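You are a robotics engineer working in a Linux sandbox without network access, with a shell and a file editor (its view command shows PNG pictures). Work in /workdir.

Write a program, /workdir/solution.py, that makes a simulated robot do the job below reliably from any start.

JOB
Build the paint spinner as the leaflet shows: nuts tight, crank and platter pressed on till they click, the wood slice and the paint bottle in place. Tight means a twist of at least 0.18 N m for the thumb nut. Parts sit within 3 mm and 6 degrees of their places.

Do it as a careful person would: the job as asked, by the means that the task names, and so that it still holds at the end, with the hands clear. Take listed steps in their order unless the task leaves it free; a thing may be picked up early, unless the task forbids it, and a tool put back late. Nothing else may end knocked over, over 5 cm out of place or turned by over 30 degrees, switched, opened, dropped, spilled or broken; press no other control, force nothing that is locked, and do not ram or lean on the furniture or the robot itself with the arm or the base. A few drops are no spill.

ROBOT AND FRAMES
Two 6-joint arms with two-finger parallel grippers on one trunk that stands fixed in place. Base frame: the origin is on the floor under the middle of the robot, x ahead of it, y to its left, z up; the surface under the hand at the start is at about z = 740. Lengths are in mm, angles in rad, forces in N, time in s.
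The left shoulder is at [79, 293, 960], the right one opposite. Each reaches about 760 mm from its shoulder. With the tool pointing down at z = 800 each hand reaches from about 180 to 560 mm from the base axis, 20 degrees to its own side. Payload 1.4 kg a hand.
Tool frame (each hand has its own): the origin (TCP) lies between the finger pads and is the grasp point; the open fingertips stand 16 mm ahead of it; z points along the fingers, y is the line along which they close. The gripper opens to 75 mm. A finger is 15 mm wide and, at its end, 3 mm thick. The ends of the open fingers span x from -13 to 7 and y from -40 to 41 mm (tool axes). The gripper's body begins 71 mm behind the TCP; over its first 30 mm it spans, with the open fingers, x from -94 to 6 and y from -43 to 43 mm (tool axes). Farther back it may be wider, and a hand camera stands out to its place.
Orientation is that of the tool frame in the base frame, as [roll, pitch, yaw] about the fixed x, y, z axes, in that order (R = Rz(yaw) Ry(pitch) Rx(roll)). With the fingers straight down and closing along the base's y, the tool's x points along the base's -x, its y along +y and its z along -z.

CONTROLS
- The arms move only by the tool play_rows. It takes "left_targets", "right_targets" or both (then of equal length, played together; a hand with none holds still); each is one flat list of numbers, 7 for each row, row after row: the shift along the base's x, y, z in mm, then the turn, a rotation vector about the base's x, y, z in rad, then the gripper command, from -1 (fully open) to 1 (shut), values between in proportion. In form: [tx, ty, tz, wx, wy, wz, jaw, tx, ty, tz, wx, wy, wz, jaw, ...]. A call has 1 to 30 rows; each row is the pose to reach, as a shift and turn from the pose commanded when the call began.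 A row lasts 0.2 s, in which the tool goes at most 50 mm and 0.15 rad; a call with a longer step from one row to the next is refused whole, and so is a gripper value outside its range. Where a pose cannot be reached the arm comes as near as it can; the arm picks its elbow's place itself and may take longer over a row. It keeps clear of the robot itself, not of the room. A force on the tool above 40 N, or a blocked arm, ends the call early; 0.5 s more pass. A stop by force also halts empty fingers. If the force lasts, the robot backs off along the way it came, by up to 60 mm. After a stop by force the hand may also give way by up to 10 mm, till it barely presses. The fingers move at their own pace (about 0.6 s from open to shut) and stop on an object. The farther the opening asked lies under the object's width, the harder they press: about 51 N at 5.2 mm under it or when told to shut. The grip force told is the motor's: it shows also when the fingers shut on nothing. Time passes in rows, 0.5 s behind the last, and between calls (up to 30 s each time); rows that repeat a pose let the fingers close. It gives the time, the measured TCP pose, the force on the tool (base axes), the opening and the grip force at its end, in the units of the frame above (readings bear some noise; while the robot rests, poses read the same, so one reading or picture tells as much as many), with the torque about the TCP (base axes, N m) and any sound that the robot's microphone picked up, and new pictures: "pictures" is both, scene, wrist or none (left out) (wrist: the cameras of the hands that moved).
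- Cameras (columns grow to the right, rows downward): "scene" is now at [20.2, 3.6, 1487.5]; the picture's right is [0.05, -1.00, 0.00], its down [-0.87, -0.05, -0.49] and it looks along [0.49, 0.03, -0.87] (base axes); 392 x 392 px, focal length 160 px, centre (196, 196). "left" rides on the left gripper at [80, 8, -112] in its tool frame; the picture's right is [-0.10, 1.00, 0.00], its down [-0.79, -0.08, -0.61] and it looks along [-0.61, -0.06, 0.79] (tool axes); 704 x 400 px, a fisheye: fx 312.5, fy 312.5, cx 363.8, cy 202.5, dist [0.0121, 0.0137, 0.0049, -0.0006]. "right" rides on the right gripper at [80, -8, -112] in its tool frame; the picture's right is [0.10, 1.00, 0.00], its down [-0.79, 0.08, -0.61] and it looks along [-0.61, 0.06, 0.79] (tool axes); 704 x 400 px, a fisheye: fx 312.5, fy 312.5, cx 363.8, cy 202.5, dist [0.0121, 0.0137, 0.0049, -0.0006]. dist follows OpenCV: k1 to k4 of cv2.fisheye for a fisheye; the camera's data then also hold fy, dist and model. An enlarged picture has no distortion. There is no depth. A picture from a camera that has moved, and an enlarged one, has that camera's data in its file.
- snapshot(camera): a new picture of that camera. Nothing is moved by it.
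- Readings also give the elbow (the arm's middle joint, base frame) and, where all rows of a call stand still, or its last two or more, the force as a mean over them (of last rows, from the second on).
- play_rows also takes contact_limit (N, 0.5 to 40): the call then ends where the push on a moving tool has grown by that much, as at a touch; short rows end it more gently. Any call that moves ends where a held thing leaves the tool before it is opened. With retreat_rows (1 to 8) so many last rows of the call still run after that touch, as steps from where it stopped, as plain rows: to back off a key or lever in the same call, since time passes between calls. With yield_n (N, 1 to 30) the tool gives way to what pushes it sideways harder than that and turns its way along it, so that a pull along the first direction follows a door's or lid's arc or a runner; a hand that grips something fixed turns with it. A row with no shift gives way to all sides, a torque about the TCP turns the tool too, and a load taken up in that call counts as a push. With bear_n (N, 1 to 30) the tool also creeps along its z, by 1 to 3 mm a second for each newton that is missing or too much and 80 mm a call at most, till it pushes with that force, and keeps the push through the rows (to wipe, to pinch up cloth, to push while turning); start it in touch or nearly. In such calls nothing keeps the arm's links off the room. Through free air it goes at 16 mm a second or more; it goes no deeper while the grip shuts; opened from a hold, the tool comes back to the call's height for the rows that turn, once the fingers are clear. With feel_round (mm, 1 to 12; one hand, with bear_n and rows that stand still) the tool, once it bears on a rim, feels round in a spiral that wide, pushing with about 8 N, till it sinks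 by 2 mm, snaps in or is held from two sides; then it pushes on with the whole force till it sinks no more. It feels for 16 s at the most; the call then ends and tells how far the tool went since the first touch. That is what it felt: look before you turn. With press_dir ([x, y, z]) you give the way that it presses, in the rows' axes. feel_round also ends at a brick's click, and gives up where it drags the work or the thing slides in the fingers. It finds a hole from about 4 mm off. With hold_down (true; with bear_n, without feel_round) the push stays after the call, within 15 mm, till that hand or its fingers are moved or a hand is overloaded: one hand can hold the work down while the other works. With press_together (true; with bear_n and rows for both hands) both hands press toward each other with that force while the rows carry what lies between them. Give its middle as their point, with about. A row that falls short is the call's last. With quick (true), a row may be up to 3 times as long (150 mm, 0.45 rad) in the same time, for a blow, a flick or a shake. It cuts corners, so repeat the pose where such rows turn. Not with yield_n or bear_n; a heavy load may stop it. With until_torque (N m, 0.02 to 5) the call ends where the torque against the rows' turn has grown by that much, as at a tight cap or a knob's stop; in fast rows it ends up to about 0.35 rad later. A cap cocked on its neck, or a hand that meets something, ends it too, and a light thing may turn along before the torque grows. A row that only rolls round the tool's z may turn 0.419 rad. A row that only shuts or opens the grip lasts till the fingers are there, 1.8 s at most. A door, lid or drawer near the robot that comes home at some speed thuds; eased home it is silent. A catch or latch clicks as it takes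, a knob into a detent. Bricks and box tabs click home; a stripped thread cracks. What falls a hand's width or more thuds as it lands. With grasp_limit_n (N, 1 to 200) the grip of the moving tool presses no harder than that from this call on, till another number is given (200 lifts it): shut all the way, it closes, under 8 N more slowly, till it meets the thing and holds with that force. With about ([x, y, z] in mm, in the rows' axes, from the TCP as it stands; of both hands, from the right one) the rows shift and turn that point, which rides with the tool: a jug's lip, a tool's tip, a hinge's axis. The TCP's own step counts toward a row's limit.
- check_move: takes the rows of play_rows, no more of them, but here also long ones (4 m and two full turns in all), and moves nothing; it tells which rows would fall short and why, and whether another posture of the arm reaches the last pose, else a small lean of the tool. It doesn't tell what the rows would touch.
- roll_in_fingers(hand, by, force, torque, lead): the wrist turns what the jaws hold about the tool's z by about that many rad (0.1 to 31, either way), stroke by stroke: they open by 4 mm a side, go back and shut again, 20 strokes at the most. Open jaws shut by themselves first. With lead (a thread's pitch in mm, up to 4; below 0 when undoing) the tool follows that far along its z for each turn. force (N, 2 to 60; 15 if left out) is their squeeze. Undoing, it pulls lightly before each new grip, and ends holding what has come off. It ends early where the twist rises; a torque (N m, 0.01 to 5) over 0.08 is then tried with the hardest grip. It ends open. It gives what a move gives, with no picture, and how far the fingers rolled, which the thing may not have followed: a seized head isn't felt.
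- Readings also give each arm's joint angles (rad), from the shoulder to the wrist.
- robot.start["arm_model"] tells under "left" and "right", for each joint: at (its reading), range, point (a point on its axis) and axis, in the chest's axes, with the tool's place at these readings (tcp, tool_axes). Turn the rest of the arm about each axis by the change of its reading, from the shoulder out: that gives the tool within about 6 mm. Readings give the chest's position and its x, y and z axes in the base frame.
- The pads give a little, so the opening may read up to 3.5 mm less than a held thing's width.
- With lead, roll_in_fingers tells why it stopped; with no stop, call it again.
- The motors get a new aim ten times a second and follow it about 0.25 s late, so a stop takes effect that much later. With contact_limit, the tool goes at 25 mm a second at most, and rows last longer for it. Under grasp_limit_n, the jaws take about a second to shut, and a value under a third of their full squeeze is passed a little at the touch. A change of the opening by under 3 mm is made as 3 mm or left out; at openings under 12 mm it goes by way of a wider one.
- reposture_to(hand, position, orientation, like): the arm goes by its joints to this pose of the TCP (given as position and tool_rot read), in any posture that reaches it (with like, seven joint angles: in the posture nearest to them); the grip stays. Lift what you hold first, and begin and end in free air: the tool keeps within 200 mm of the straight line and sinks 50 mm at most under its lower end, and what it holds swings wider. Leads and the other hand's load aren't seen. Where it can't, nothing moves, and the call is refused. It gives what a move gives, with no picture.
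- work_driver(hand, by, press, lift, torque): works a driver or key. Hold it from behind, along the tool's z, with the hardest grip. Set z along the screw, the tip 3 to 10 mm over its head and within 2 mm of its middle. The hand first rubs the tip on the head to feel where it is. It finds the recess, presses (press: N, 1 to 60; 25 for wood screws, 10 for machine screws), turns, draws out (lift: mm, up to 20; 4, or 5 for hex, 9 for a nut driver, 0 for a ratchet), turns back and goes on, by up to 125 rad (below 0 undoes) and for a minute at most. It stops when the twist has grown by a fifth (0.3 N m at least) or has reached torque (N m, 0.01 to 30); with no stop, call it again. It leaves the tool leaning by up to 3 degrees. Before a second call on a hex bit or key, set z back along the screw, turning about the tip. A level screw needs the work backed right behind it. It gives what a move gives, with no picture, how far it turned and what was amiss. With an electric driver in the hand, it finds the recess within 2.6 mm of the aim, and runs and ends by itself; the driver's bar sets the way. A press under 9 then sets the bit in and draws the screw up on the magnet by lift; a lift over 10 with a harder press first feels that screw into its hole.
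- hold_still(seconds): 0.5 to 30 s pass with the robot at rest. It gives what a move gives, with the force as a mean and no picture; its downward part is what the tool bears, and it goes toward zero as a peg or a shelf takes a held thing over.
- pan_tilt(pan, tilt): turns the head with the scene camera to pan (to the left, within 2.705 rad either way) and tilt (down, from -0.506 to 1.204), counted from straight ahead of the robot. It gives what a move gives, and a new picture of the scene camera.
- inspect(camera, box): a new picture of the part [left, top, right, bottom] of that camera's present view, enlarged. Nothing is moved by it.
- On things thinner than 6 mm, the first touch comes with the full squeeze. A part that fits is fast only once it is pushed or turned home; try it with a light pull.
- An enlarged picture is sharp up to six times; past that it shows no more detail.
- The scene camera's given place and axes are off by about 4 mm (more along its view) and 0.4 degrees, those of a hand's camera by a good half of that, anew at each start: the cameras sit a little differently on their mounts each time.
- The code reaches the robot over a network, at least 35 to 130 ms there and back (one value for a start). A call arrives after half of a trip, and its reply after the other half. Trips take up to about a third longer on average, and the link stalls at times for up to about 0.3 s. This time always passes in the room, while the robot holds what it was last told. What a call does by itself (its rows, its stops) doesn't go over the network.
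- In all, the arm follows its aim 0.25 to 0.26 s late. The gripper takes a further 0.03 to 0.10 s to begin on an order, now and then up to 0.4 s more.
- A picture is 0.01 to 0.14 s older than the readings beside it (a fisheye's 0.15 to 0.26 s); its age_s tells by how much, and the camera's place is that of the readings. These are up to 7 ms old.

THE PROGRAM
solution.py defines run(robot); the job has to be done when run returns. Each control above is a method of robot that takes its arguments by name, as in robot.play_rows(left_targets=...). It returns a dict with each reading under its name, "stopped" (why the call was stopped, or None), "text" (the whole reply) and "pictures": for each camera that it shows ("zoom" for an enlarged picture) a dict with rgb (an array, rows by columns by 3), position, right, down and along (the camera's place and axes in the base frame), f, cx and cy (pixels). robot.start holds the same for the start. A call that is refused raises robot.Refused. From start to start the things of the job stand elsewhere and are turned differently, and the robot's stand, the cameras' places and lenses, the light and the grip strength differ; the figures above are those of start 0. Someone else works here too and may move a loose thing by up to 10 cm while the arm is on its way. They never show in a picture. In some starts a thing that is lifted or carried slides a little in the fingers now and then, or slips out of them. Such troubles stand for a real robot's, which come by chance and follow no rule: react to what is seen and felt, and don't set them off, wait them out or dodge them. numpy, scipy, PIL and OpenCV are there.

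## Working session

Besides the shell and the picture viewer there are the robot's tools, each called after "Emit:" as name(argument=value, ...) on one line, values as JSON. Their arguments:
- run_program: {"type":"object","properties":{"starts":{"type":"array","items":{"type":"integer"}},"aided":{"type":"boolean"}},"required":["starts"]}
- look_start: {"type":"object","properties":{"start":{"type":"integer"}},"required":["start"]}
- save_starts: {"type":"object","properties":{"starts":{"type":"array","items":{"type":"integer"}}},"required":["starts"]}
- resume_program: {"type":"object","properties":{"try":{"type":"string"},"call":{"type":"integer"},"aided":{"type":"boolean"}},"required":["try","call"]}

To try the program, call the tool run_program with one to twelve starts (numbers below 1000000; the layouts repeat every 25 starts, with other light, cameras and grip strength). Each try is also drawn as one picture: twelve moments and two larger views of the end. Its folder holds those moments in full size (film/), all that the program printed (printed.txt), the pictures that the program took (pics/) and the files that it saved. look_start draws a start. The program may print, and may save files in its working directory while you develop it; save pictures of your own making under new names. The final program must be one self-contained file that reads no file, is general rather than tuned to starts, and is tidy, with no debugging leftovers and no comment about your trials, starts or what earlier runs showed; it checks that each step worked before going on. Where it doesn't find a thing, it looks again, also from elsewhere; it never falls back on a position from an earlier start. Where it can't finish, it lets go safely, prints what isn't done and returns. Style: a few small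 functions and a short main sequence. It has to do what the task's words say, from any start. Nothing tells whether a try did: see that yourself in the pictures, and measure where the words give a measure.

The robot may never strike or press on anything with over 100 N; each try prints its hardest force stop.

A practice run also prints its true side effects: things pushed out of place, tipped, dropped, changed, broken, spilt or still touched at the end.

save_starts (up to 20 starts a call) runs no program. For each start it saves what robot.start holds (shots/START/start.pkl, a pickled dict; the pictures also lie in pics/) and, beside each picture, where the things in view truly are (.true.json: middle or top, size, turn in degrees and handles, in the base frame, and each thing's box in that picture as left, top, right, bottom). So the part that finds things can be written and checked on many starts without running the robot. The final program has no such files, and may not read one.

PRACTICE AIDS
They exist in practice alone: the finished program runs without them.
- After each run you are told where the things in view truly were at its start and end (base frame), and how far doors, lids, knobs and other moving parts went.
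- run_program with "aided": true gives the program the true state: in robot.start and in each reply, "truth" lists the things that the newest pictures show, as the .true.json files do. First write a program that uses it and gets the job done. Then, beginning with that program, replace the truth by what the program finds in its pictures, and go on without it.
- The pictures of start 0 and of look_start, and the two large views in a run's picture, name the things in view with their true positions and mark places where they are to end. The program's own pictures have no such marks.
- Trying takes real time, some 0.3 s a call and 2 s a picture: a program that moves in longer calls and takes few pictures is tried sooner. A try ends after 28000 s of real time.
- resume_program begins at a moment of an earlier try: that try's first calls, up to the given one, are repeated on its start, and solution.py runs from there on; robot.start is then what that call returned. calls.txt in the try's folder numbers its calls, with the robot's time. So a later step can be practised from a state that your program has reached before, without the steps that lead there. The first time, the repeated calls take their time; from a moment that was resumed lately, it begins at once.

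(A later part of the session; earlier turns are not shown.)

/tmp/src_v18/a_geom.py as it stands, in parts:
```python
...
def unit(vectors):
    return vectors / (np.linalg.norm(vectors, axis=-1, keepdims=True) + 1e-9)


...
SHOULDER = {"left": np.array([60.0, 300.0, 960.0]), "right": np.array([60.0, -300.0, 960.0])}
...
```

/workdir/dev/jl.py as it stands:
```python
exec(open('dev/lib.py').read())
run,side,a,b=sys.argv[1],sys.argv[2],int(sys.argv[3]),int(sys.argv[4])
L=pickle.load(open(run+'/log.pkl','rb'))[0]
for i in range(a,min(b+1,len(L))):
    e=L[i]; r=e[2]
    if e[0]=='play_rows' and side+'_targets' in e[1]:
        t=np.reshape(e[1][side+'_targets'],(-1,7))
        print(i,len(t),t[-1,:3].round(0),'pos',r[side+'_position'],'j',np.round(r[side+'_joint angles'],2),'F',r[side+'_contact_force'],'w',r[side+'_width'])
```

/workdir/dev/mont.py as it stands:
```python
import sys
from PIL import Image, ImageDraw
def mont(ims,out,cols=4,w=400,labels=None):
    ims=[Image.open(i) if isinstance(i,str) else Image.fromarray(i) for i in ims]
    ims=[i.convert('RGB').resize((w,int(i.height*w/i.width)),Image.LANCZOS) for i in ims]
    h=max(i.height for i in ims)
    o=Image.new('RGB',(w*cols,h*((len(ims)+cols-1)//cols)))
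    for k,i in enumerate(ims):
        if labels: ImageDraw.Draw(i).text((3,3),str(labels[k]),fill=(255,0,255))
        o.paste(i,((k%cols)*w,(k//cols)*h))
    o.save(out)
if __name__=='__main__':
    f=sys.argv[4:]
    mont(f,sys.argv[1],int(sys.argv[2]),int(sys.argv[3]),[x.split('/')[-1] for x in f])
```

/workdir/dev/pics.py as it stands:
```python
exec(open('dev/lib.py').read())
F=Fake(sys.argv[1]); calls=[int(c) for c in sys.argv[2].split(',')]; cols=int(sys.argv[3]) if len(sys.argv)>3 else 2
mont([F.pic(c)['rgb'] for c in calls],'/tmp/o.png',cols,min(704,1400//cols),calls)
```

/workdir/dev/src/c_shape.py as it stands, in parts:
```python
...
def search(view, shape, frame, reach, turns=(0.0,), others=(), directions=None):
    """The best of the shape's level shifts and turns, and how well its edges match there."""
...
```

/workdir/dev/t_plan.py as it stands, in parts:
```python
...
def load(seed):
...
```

View /workdir/runs/020_start139/film.png

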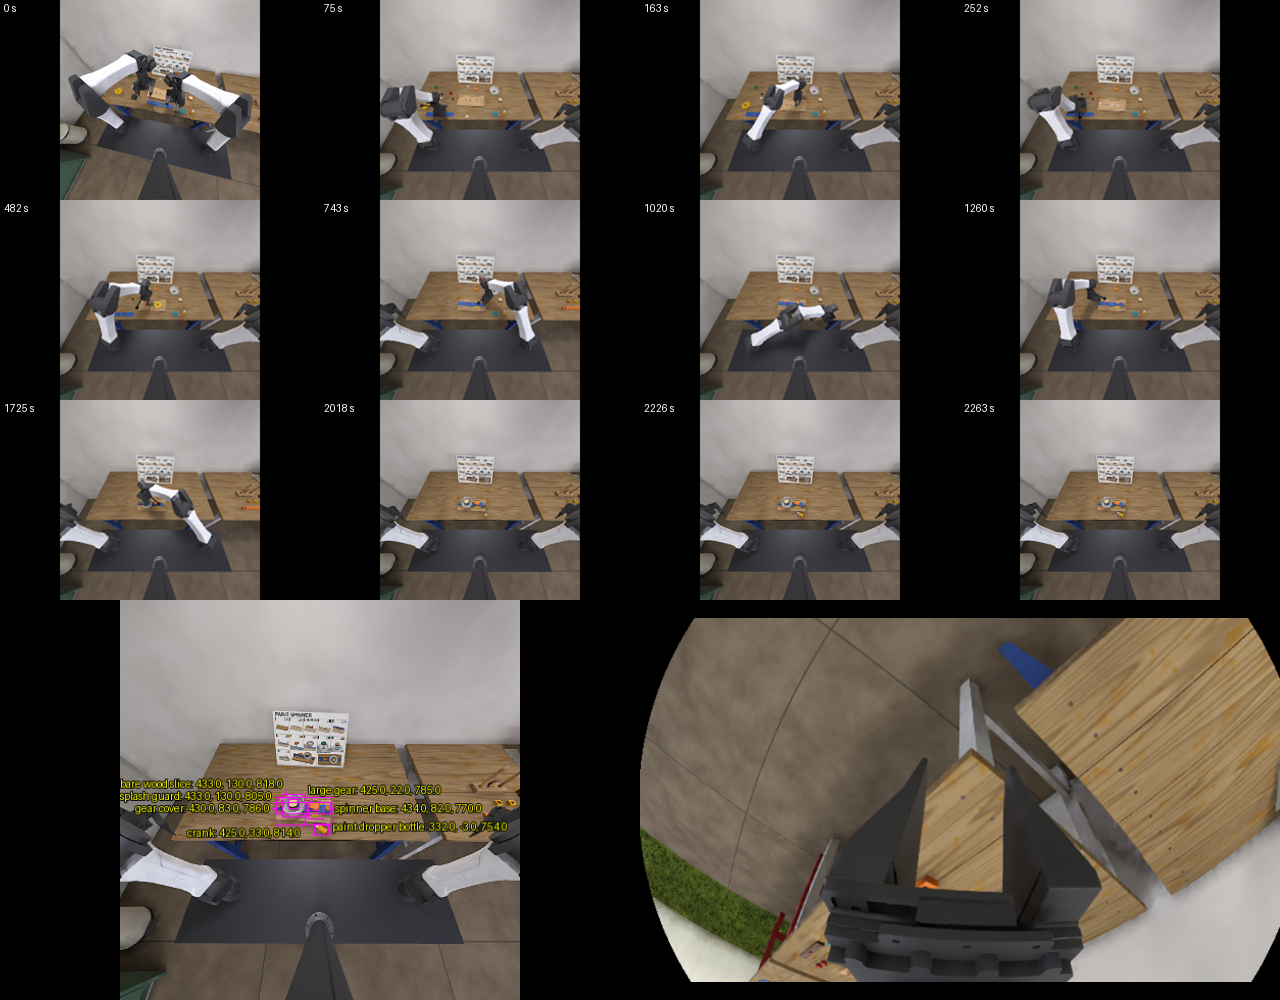

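```bash
cd /workdir; cat dev/samples.py | head -40; python3 - <<'E'
import glob,re
for r in sorted(glob.glob('runs/01[89]*')+glob.glob('runs/02*')):
    kind=None; out=[]
    for l in open(r+'/notes.txt'):
        if 'CARRY' in l: kind=re.search(r'CARRY (.*) (left|right) (\S+)',l).group(1,3)
        if ' grasp ' in l:
            v=[float(x) for x in re.findall(r'-?\d+\.\d*',l)]
            if max(map(abs,v[:3]))>2 or max(map(abs,v[3:6]))>3.5 or v[6]<0.55: out.append(f'   {kind} {l.rstrip()}')
        if 'left the tool' in l and 'TEXT' in l: out.append(f'   {kind} {l[:60]} SLIPOUT')
    print(r); 
    if out: print('\n'.join(out[:9]))
E
python3 dev/pics.py runs/020_start139 1010,1037,1042,1155 4
```

```text
exec(open('dev/lib.py').read())
import re
BY={k.name:k for k in KINDS}
def samples(run):
    """every recorded fit: what, kind, call, views, frame, share, tool, mounted seats"""
    F=Fake(run); S=pickle.load(open(run+'/shots.pkl','rb')); C=pickle.load(open(run+'/ckpt.pkl','rb')); L=[]; kind=None
    for l in open(run+'/notes.txt'):
        m=re.match(r'\s*\d+ CARRY (.*) (left|right)',l)
        if m: kind=m[1]
        m=re.match(r'\s*(\d+)\s+(see|grasp|SEATED|ABSENT) ?([a-z ]*?) ?\[.*\] (.*)$',l)
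        if m: L.append((int(m[1]),m[2],m[3] or kind,float(m[4].split()[0 if m[2]=='grasp' else -1])))
    j=0
    for call,what,name,share in L:
        k=next((k for k in range(j,min(j+3,len(S))) if S[k][0][-1][0]==call and abs(S[k][2]-share)<.006),None)
        if k is None: continue
        j=k+1; out,frame,_=S[k]
        def make(out=out,call=call):
            side=F.log[call][1]['camera']; st=[e[2] for e in F.log[:call] if 'left_position' in e[2]][-1]; V=[]
            for i,fr,_ in out:
                v=View(F.pic(i)); v.frame=fr; T=fr@inv(C[0]['arms'][side=='right']['mount'])
                for sg in (1,-1):
                    sec=finger_sections(st[side+'_width'],sg)
                    for p in zip(sec,sec[1:]): v.hide(apply(T,np.vstack(p)),int(v.focal/130))
                v.hide(apply(T,BODY),6); V.append(v)
            return V,T,st[side+'_gripper_force']>8
        def mounted(call=call):
            c=[c for c in C if c['call']<call]; steps=leaflet_steps()
            if not c: return []
            for s,y,r in zip(steps,c[-1]['yaws'],c[-1]['rises']): s.yaw,s.rise=y,r
            return steps[:c[-1]['done']]
        yield dict(run=run[-3:],call=call,what=what,kind=BY[name],frame=frame,share=share,make=make,mounted=mounted)
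def allsamples(pat): return [s for r in sorted(glob.glob(pat)) for s in samples(r)]
runs/018_start100
   ('platter', '30.00')  943   grasp [-0.3  0.1  0.5] [ 0.  -0.3  0. ] 0.53 56.90
   ('platter', '30.00')  947   grasp [ 0.1 -0.  -0.1] [0.2 0.1 0.1] 0.53 56.90
   ('platter', '30.00')  953   grasp [ 0.   0.  -0.1] [ 0. -0.  0.] 0.54 56.90
   ('platter', '30.00')  959   grasp [-0.2  0.   0.3] [-0.1 -0.1 -0.1] 0.53 56.90
runs/018_start103
   ('medium gear', '20.00')  313   TEXT stopped in row 5 (left hand): the held thing lef SLIPOUT
   ('cover', '0.00')  547   grasp [ 0.4 -0.1 -0.3] [ 0.3  3.7 -0.1] 0.78 41.20
   ('cover', '0.00')  568   grasp [-0.  -0.1 -0.1] [ 0.   0.1 -0.2] 0.50 41.20
   ('crank', '0.00')  969   grasp [1.1 0.1 0.1] [-0.  -0.1 -4.7] 0.59 34.80
runs/018_start106
runs/018_start107
runs/018_start109
runs/018_start110
   ('cover', '0.00')  381   grasp [-0.1  0.   0.3] [-0.3 -0.2 -0.1] 0.45 41.00
   ('cover', '0.00')  388   grasp [-0.1 -0.1  0.3] [ 0.6 -0.2  0. ] 0.48 41.00
   ('cover', '0.00')  397   grasp [0.  0.1 0. ] [-0.8 -0.  -0. ] 0.47 41.00
   ('cover', '0.00')  402   grasp [ 0.   0.1 -0.1] [-0.4 -0.1 -0. ] 0.47 41.00
   ('cover', '0.00')  411   grasp [ 0.  -0.   0.1] [ 0.4 -0.2  0. ] 0.45 41.00
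   ('cover', '0.00')  415   grasp [-0.1 -0.   0.1] [ 0.3 -0.2 -0. ] 0.49 41.00
   ('cover', '0.00')  425   grasp [-0.  -0.2  0.7] [ 1.1 -2.5  0.2] 0.51 41.00
   ('cover', '0.00')  430   grasp [-0.2 -0.1  0.1] [ 0.1 -0.1  0.1] 0.50 41.00
   ('cover', '0.00')  439   grasp [0.2 0.  0.1] [ 0.  -0.4  0. ] 0.51 41.00
runs/018_start112
   ('cover', '0.00')   32   grasp [ 0.1  0.  -0.1] [0.2 0.1 0. ] 0.45 41.20
   ('large gear', '0.00')  216   grasp [-0.2 -0.1  0.1] [ 0.3 -0.  -3.6] 0.79 16.00
   ('crank', '10.00')  789   grasp [-0.6  0.2  1. ] [-0.9 -0.2 -0.9] 0.54 34.80
   ('crank', '10.00')  800   grasp [ 0.2  0.  -0.3] [-0.1  0.3 -0.1] 0.54 34.80
   ('crank', '10.00')  809   grasp [-0.2 -0.   0.3] [-0.3 -0.  -0.4] 0.54 34.80
   ('crank', '10.00')  813   grasp [ 0.1  0.  -0. ] [-0.1  0.2  0.1] 0.53 34.80
   ('crank', '10.00')  817   grasp [-0.  -0.   0.2] [-0.   0.1 -0.1] 0.52 34.80
   ('crank', '10.00')  969   grasp [-0.1 -0.   0.1] [ 0.2 -0.   0.1] 0.54 34.80
   ('crank', '20.00') 1022   grasp [-1.1 -0.1  1.5] [ 0.  -0.3  0.4] 0.51 34.80
runs/018_start115
   ('medium gear', '0.00')  261   grasp [-0.5 -0.2  4.1] [ 0.5 -1.4  3.4] 0.77 15.60
   ('splash guard', '20.00')  877   grasp [-1.7 -0.   3.9] [ 0.6 -1.9  0.4] 0.54 1.90
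runs/019_start14
   ('cover', '0.00')   35   grasp [0.2 0.4 3. ] [-2.8 -0.1 -0. ] 0.65 41.00
   ('large gear', '0.00')  132   TEXT stopped in row 5 (left hand): the held thing lef SLIPOUT
runs/019_start17
runs/019_start2
   ('cover', '0.00')   32   TEXT stopped in row 4 (left hand): the held thing lef SLIPOUT
   ('large gear', '0.00')  171   grasp [-0.1 -0.   0.1] [ 0.1 -0.1 -3.8] 0.79 16.20
runs/019_start8
runs/020_start126
   ('sleeve', '37.00')  357   grasp [ 3.1  0.2 -3.9] [0.2 0.1 0.1] 0.78 16.50
runs/020_start127
   ('cover', '0.00')  415   grasp [ 0.3 -0.1 -1.2] [-0.8  5.6  0. ] 0.61 41.00
   ('cover', '0.00')  438   grasp [-0.4  0.1 -1.2] [-0.9  3.2 -0.4] 0.54 41.00
   ('cover', '0.00')  444   grasp [ 0.2  0.1 -0.5] [-0.7  0.3  0.1] 0.54 41.00
   ('splash guard', '20.00')  908   grasp [-0.  -0.1 -0.4] [-0.2  0.2 -0.1] 0.52 3.20
   ('splash guard', '20.00')  914   grasp [0.  0.1 0. ] [-0.2  0.1 -0.2] 0.52 3.20
runs/020_start129
runs/020_start130
   ('small gear', '0.00')  272   grasp [-0.6 -1.2  0.5] [ 1.8 -2.7 -1.2] 0.43 15.90
   ('small gear', '0.00')  276   grasp [ 0.4 -0.3 -0.3] [ 0.5  0.3 -0.2] 0.46 15.90
   ('small gear', '0.00')  290   grasp [-0.  -0.1  0.4] [0.  0.3 0.1] 0.47 15.70
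   ('small gear', '0.00')  295   grasp [ 0.2  0.  -0.3] [-0.   0.1 -0.2] 0.44 15.70
   ('small gear', '0.00')  308   grasp [ 0.2  0.1 -0.1] [-0.1  0.2 -0.3] 0.48 15.70
   ('small gear', '0.00')  312   grasp [0.1 0.2 0.1] [-0.2  0.2 -0.7] 0.46 15.70
   ('small gear', '0.00')  325   grasp [ 0.3  0.3 -0.4] [-0.4  0.  -0.6] 0.45 15.70
   ('small gear', '0.00')  330   grasp [ 0.4  0.1 -0.4] [-0.2  0.3 -0.4] 0.46 15.70
   ('small gear', '0.00')  334   grasp [-0.1  0.2  0.1] [-0.2  0.1 -0.6] 0.47 15.70
runs/020_start133
runs/020_start136
runs/020_start139
   ('base', '10.00')   60   TEXT stopped in row 5 (left hand): the held thing lef SLIPOUT
   ('sleeve', '12.00')  388   grasp [ 1.4  0.1 -2.4] [ 0.1 -0.3 -0. ] 0.85 16.30
   ('crank', '42.00')  793   TEXT stopped in row 15 (left hand): the held thing le SLIPOUT
   ('paint bottle', '0.00') 1042   grasp [-0.1  0.2 -0.3] [-0.4 -0.4  0.2] 0.47 26.60
   ('paint bottle', '0.00') 1049   grasp [-0.2  0.   0.5] [-0.  -0.4  0. ] 0.45 26.60
   ('paint bottle', '0.00') 1056   grasp [-0.1 -0.1  0.5] [ 0.   0.1 -0.1] 0.50 26.60
   ('paint bottle', '0.00') 1063   grasp [-0.5 -0.   1.2] [-0.   0.5  0. ] 0.42 26.60
   ('paint bottle', '0.00') 1076   grasp [ 1.   0.1 -1.6] [-0.  0. -0.] 0.53 26.60
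   ('paint bottle', '0.00') 1083   grasp [-0.1  0.1  0.5] [-0.2  0.1  0. ] 0.53 26.60
runs/020_start142
   ('large gear', '42.00')  240   grasp [-0.1 -0.1  0. ] [ 0.  0. -0.] 0.43 15.80
runs/020_start147
   ('small gear', '0.00')  411   grasp [ 0.3 -0.   0.8] [0.3 1.3 3.7] 0.74 16.40
   ('paint bottle', '0.00') 1078   grasp [ 1.1  0.  -2.9] [-0.2 -0.6 -0.2] 0.72 27.00
runs/020_start149
   ('cover', '0.00')   32   grasp [-0.   0.1  2.8] [-0.3 -0.2 -0.1] 0.80 41.20
   ('cover', '0.00')  440   grasp [-0.3 -0.   5.8] [ 0.2 -0.7  0.2] 0.72 40.90
   ('cover', '0.00')  456   grasp [-1.5  0.3  2.1] [ 0.4 -5.9 -0.2] 0.60 40.90
```

View /tmp/o.png

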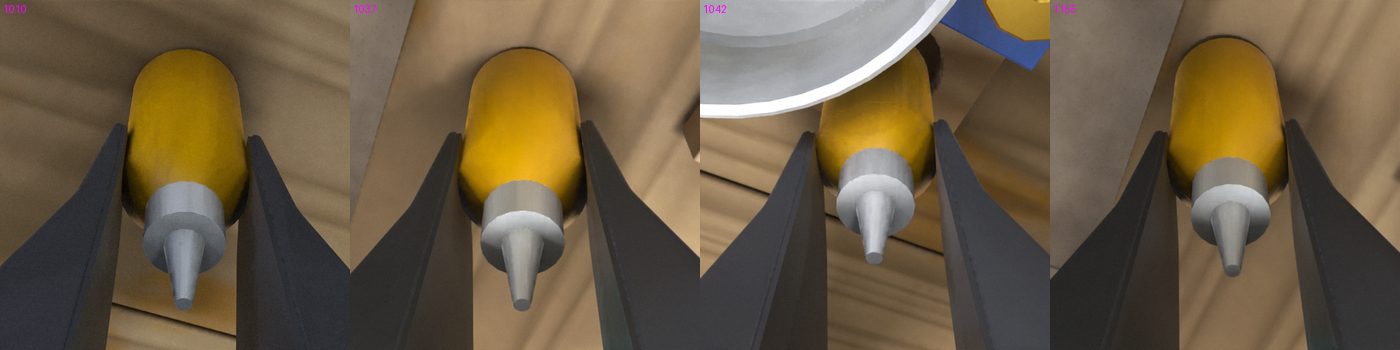

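```bash
cd /workdir; cat > /tmp/t.py <<'E'
exec(open('dev/lib.py').read())
import re
R=[];S=[]
for r in sorted(glob.glob('runs/018*')+glob.glob('runs/02*')):
    L=pickle.load(open(r+'/log.pkl','rb'))[0]; side=None
    for l in open(r+'/notes.txt'):
        m=re.search(r'(CARRY|WORK) (.*) (left|right) (\S+)',l)
        if m: kind,side=m[2],m[3]
        c=int(l.split()[0]) if l.split()[0].isdigit() else 10**9
        if c>=len(L) or side is None: continue
        if ' settle ' in l and kind!='base':
            v=[float(x) for x in re.findall(r'-?\d+\.\d*',l)]; j=L[c][2][side+'_joint angles']
            if r[-3:] in('149','139'): continue
            R.append([j[3],j[4],np.hypot(*v[:2]),abs(v[2])])
        if '  fix ' in l:
            v=[float(x) for x in re.findall(r'-?\d+\.\d*',l)]; st=[e[2] for e in L[c-3:c] if 'left_position' in e[2]][-1]; j=st[side+'_joint angles']
            u=unit(np.array(st[side+'_position'][:2])-SHOULDER[side][:2]); S.append((r[-3:]+side[0],j[3],u@v[:2],v[3]))
R=np.array(R)
for a,b in zip([0,.4,.55,.7,.85,1,1.3,1.6,2],[.4,.55,.7,.85,1,1.3,1.6,2,3]):
    m=(R[:,0]>=a)&(R[:,0]<b)
    if m.any(): print('bend',a,b,'stretch %.0f'%(516*np.cos((a+b)/4)),m.sum(),'level',np.percentile(R[m,2],[50,90]),'z',np.percentile(R[m,3],[50,90]))
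for k in sorted({s[0] for s in S}):
    A=np.array([s[1:] for s in S if s[0]==k]); print(k,*['%5.1f/%4.1f'%tuple(np.median(A[m,1:],axis=0)) if (m:=(A[:,0]>=a)&(A[:,0]<b)).any() else '     -    ' for a,b in((0,.5),(.5,.8),(.8,1.2),(1.2,1.7),(1.7,3))])
E
python3 /tmp/t.py; python3 dev/jl.py runs/020_start142 left 346 353; python3 - <<'E'
import pickle,numpy as np
L=pickle.load(open('/workdir/runs/020_start142/log.pkl','rb'))[0]
print(np.reshape(L[351][1]['left_targets'],(-1,7)).round(2)); print(L[351][2]['text'])
E
python3 dev/pics.py runs/020_start130 908,913,938,553 2
```

```text
bend 0.4 0.55 stretch 502 7 level [1.5  3.71] z [3.   5.46]
bend 0.55 0.7 stretch 491 46 level [1.69 3.83] z [2.45 5.5 ]
bend 0.7 0.85 stretch 478 146 level [1.54 3.45] z [1.7  4.25]
bend 0.85 1 stretch 462 347 level [1.35 2.83] z [1.3 3.4]
bend 1 1.3 stretch 433 590 level [1.26 2.59] z [1.1 3. ]
bend 1.3 1.6 stretch 386 527 level [1.14 2.6 ] z [0.9 2.5]
bend 1.6 2 stretch 321 414 level [1.53 2.84] z [0.8 2.3]
bend 2 3 stretch 163 193 level [2.05 5.51] z [1.   4.68]
100l      -      13.6/ 5.0  15.0/ 4.9  16.7/ 5.0  15.3/ 4.8
100r      -      -0.5/ 0.2  -1.4/-0.1  -0.9/-0.1  -3.2/-0.4
103l      -     -11.4/-2.5 -12.6/-2.5 -14.9/-2.8 -18.4/-2.5
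103r      -       6.6/ 5.5  14.1/ 4.8  14.1/ 4.6  14.6/ 4.6
106l      -     -10.0/-3.3 -12.9/-3.4 -15.7/-3.4 -17.4/-3.6
106r      -          -      -4.4/-0.7  -5.2/-0.7  -7.8/-1.1
107l      -       6.2/ 1.0   5.2/ 0.9   4.0/ 0.8   3.8/ 0.6
107r      -          -      -7.4/-0.7  -9.0/-0.9  -8.5/-0.8
109l      -       7.8/ 2.7   8.4/ 2.6   8.7/ 2.3  10.3/ 2.1
109r      -       1.7/ 0.9   3.6/ 0.8   3.8/ 0.6   3.8/ 0.4
110l      -      -6.0/-2.3  -8.1/-2.4  -9.4/-2.3  -9.2/-2.7
110r      -          -      -7.3/-0.2  -4.9/-0.4  -6.7/-0.4
112l      -       2.1/ 1.4   2.7/ 1.2   3.0/ 1.3   3.9/ 0.8
112r      -       4.6/ 1.3   4.5/ 1.2   5.1/ 1.1   4.3/ 1.0
115l      -       2.4/ 1.3   3.2/ 1.2   4.3/ 1.1   5.0/ 1.2
115r      -      -1.2/-0.4  -2.2/-0.5  -2.3/-0.6  -6.0/-1.1
126l      -      -8.2/-3.7 -15.1/-4.2 -15.2/-4.2 -15.9/-4.3
126r      -       2.1/ 1.5   2.8/ 1.4   2.9/ 1.3  10.2/ 1.3
127l      -      10.9/ 2.7   4.3/ 2.4   8.5/ 2.2   6.4/ 2.0
127r      -     -35.2/-5.5 -36.9/-5.8      -     -36.8/-5.9
129l      -     -12.8/-2.8 -10.6/-2.9 -11.3/-3.0 -10.8/-3.0
129r      -       9.6/ 2.8  12.2/ 2.8  13.1/ 2.7  11.5/ 2.8
130l  -7.7/-2.7  -7.2/-2.6 -12.5/-3.0 -14.1/-3.3 -14.1/-3.5
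130r      -          -      -6.4/-2.7  -7.0/-2.6 -10.4/-3.2
133l      -       8.1/ 3.3  10.7/ 2.9  10.5/ 3.0   9.9/ 2.9
136l      -      -4.4/ 0.8  -4.8/ 0.8  -5.6/ 0.5  -4.8/ 0.4
136r      -      -6.2/-0.6  -5.3/-0.7  -7.0/-1.0  -8.3/-0.9
139l      -      -2.6/-0.9  -1.9/-1.3  -1.9/-1.3  -3.0/-1.3
139r      -      -0.7/-0.8  -0.2/-0.9  -0.9/-1.2  -3.2/-1.6
142l      -      17.0/ 5.0  18.5/ 4.9  20.7/ 5.2  21.0/ 4.7
142r      -          -       0.4/ 1.4  -0.6/ 1.7  -0.7/ 1.8
147l      -          -       4.6/ 2.3   4.6/ 2.1   3.7/ 2.2
147r      -       8.2/ 5.1  12.9/ 5.0  15.6/ 4.7  15.1/ 4.8
149l      -      -6.3/-0.8  -7.5/-1.1  -7.1/-1.0  -6.9/-1.1
149r   0.3/ 0.6   3.3/ 0.6   5.2/ 1.0   5.3/ 1.0   4.6/ 0.6
350 15 [ 84. 221.   2.] pos [566.0, 106.7, 855.8] j [0.3  1.19 0.   0.47 1.26 1.58 0.9 ] F [-2.1, -0.3, -1.9] w 31.9
351 14 [ 71. 166. -53.] pos [620.8, 252.2, 818.3] j [-0.05  1.27  0.    0.52  1.2   1.38  1.54] F [4.6, 0.2, 0.1] w 31.9
352 3 [0. 0. 0.] pos [616.6, 252.7, 816.2] j [-0.05  1.28  0.    0.5   1.23  1.38  1.54] F [6.0, 0.3, -0.7] w 46.0
353 6 [-11.   3.  44.] pos [620.7, 254.7, 862.7] j [-0.05  1.18  0.    0.53  1.24  1.38  1.54] F [-20.2, -1.5, -5.4] w 46.0
[[ 6.5100e+00  1.6820e+01 -8.3800e+00 -2.0000e-02  3.0000e-02  1.2000e-01
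   1.5000e-01]
 [ 8.7000e+00  3.4560e+01 -1.2320e+01 -4.0000e-02  7.0000e-02  2.4000e-01
   1.5000e-01]
 [ 1.9090e+01  5.0550e+01  3.3000e-01 -8.0000e-02  6.0000e-02  3.5000e-01
   1.5000e-01]
 [ 2.5370e+01  6.7170e+01 -7.8200e+00 -1.0000e-01  9.0000e-02  4.7000e-01
   1.5000e-01]
 [ 3.3480e+01  8.3710e+01  1.0600e+00 -1.4000e-01  9.0000e-02  5.9000e-01
   1.5000e-01]
 [ 4.0930e+01  1.0025e+02  1.5700e+00 -1.8000e-01  1.0000e-01  7.1000e-01
   1.5000e-01]
 [ 5.0120e+01  1.1668e+02 -6.3700e+00 -2.1000e-01  1.2000e-01  8.2000e-01
   1.5000e-01]
 [ 5.9460e+01  1.3312e+02 -5.7100e+00 -2.5000e-01  1.2000e-01  9.4000e-01
   1.5000e-01]
 [ 6.7970e+01  1.4961e+02 -6.1200e+00 -2.9000e-01  1.3000e-01  1.0600e+00
   1.5000e-01]
 [ 7.4290e+01  1.6640e+02  4.6100e+00 -3.4000e-01  1.2000e-01  1.1700e+00
   1.5000e-01]
 [ 7.4290e+01  1.6640e+02  4.6100e+00 -3.4000e-01  1.2000e-01  1.1700e+00
   1.5000e-01]
 [ 7.4360e+01  1.6640e+02 -1.7300e+01 -3.4000e-01  1.2000e-01  1.1700e+00
   1.5000e-01]
 [ 7.0570e+01  1.6597e+02 -5.2950e+01 -3.3000e-01  1.4000e-01  1.1700e+00
   1.5000e-01]
 [ 7.0570e+01  1.6597e+02 -5.2950e+01 -3.3000e-01  1.4000e-01  1.1700e+00
   1.5000e-01]]
time_s: 490.0
left_position: [620.8, 252.2, 818.3]
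left_tool_rot: [-2.979, -0.182, -1.583]
left_contact_force: [4.6, 0.2, 0.1]
left_moment: [0.06, -0.07, -0.02]
left_width: 31.9
left_gripper_force: 0.0
left_joint angles: [-0.047, 1.267, 0.0, 0.52, 1.201, 1.382, 1.541]
left_elbow: [332.0, 312.9, 1039.1]
right_position: [190.8, -536.2, 959.4]
right_tool_rot: [-3.12, 0.019, 2.234]
right_contact_force: [0.6, 0.3, 0.0]
right_moment: [0.01, 0.0, -0.03]
right_width: 22.5
right_gripper_force: 0.1
right_joint angles: [-1.033, 0.14, 0.0, 1.754, 1.225, 1.588, -0.126]
right_elbow: [89.0, -349.1, 1221.0]
left joints allow a turn about the tool's z of: [0.0, -0.349]
chest position: [0.1, -0.1, 960.0]
chest axes: [[1.0, -0.0001, 0.0], [0.0001, 1.0, 0.0001], [0.0, -0.0001, 1.0]]
head pan, tilt: [-0.002, 1.002]
stops so far: 1, the hardest at 40 N
stopped in row 10 (left hand): the force on the tool passed its limit at 40 N (the readings are from after the stop); the commanded pose is now the measured one
```

View /tmp/o.png

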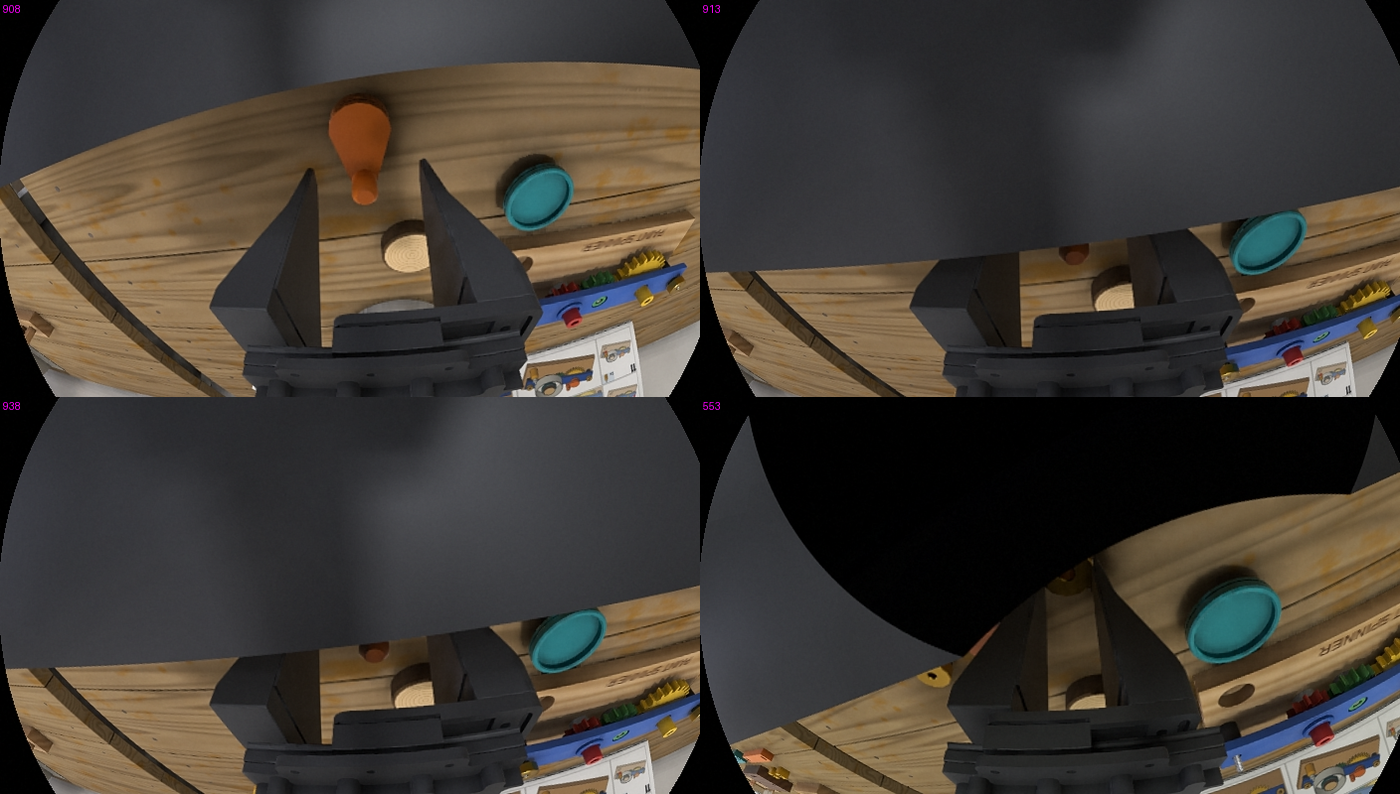

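```bash
cd /workdir; ls; ls dev dev/src; wc -l dev/src/*.py; cat dev/build.sh; nproc; free -g
```

```text
dev
pics
runs
shots
solution.py
start0
dev:
an1.py
an2.py
an3.py
an4.py
an5.py
an6.py
an7.py
an8.py
build.sh
devlog.py
ed.py
exp2.py
exp3.py
exp4.py
exp5.py
exp6.py
expbase.py
fitshape.py
jl.py
kin0.py
lib.py
meas.py
mont.py
old_arm.py
pics.py
prof.py
refit.py
replay.py
rp.py
samples.py
shots.py
sinks.py
src
sv.py
t_mask.py
t_plan.py
t_survey.py

dev/src:
a_geom.py
b_view.py
c_shape.py
d_parts.py
e_arm.py
f_survey.py
g_plan.py
h_bench.py
i_hand.py
  104 dev/src/a_geom.py
  211 dev/src/b_view.py
  199 dev/src/c_shape.py
  178 dev/src/d_parts.py
  156 dev/src/e_arm.py
  107 dev/src/f_survey.py
  208 dev/src/g_plan.py
  158 dev/src/h_bench.py
  402 dev/src/i_hand.py
 1723 total
#!/bin/sh
cd /workdir; cat dev/src/*.py "$@" dev/devlog.py > solution.py; python3 -c "import solution"; python3 -m pyflakes solution.py 2>/dev/null | head
2
               total        used        free      shared  buff/cache   available
Mem:               3           0           3           0           0           3
Swap:              0           0           0
```

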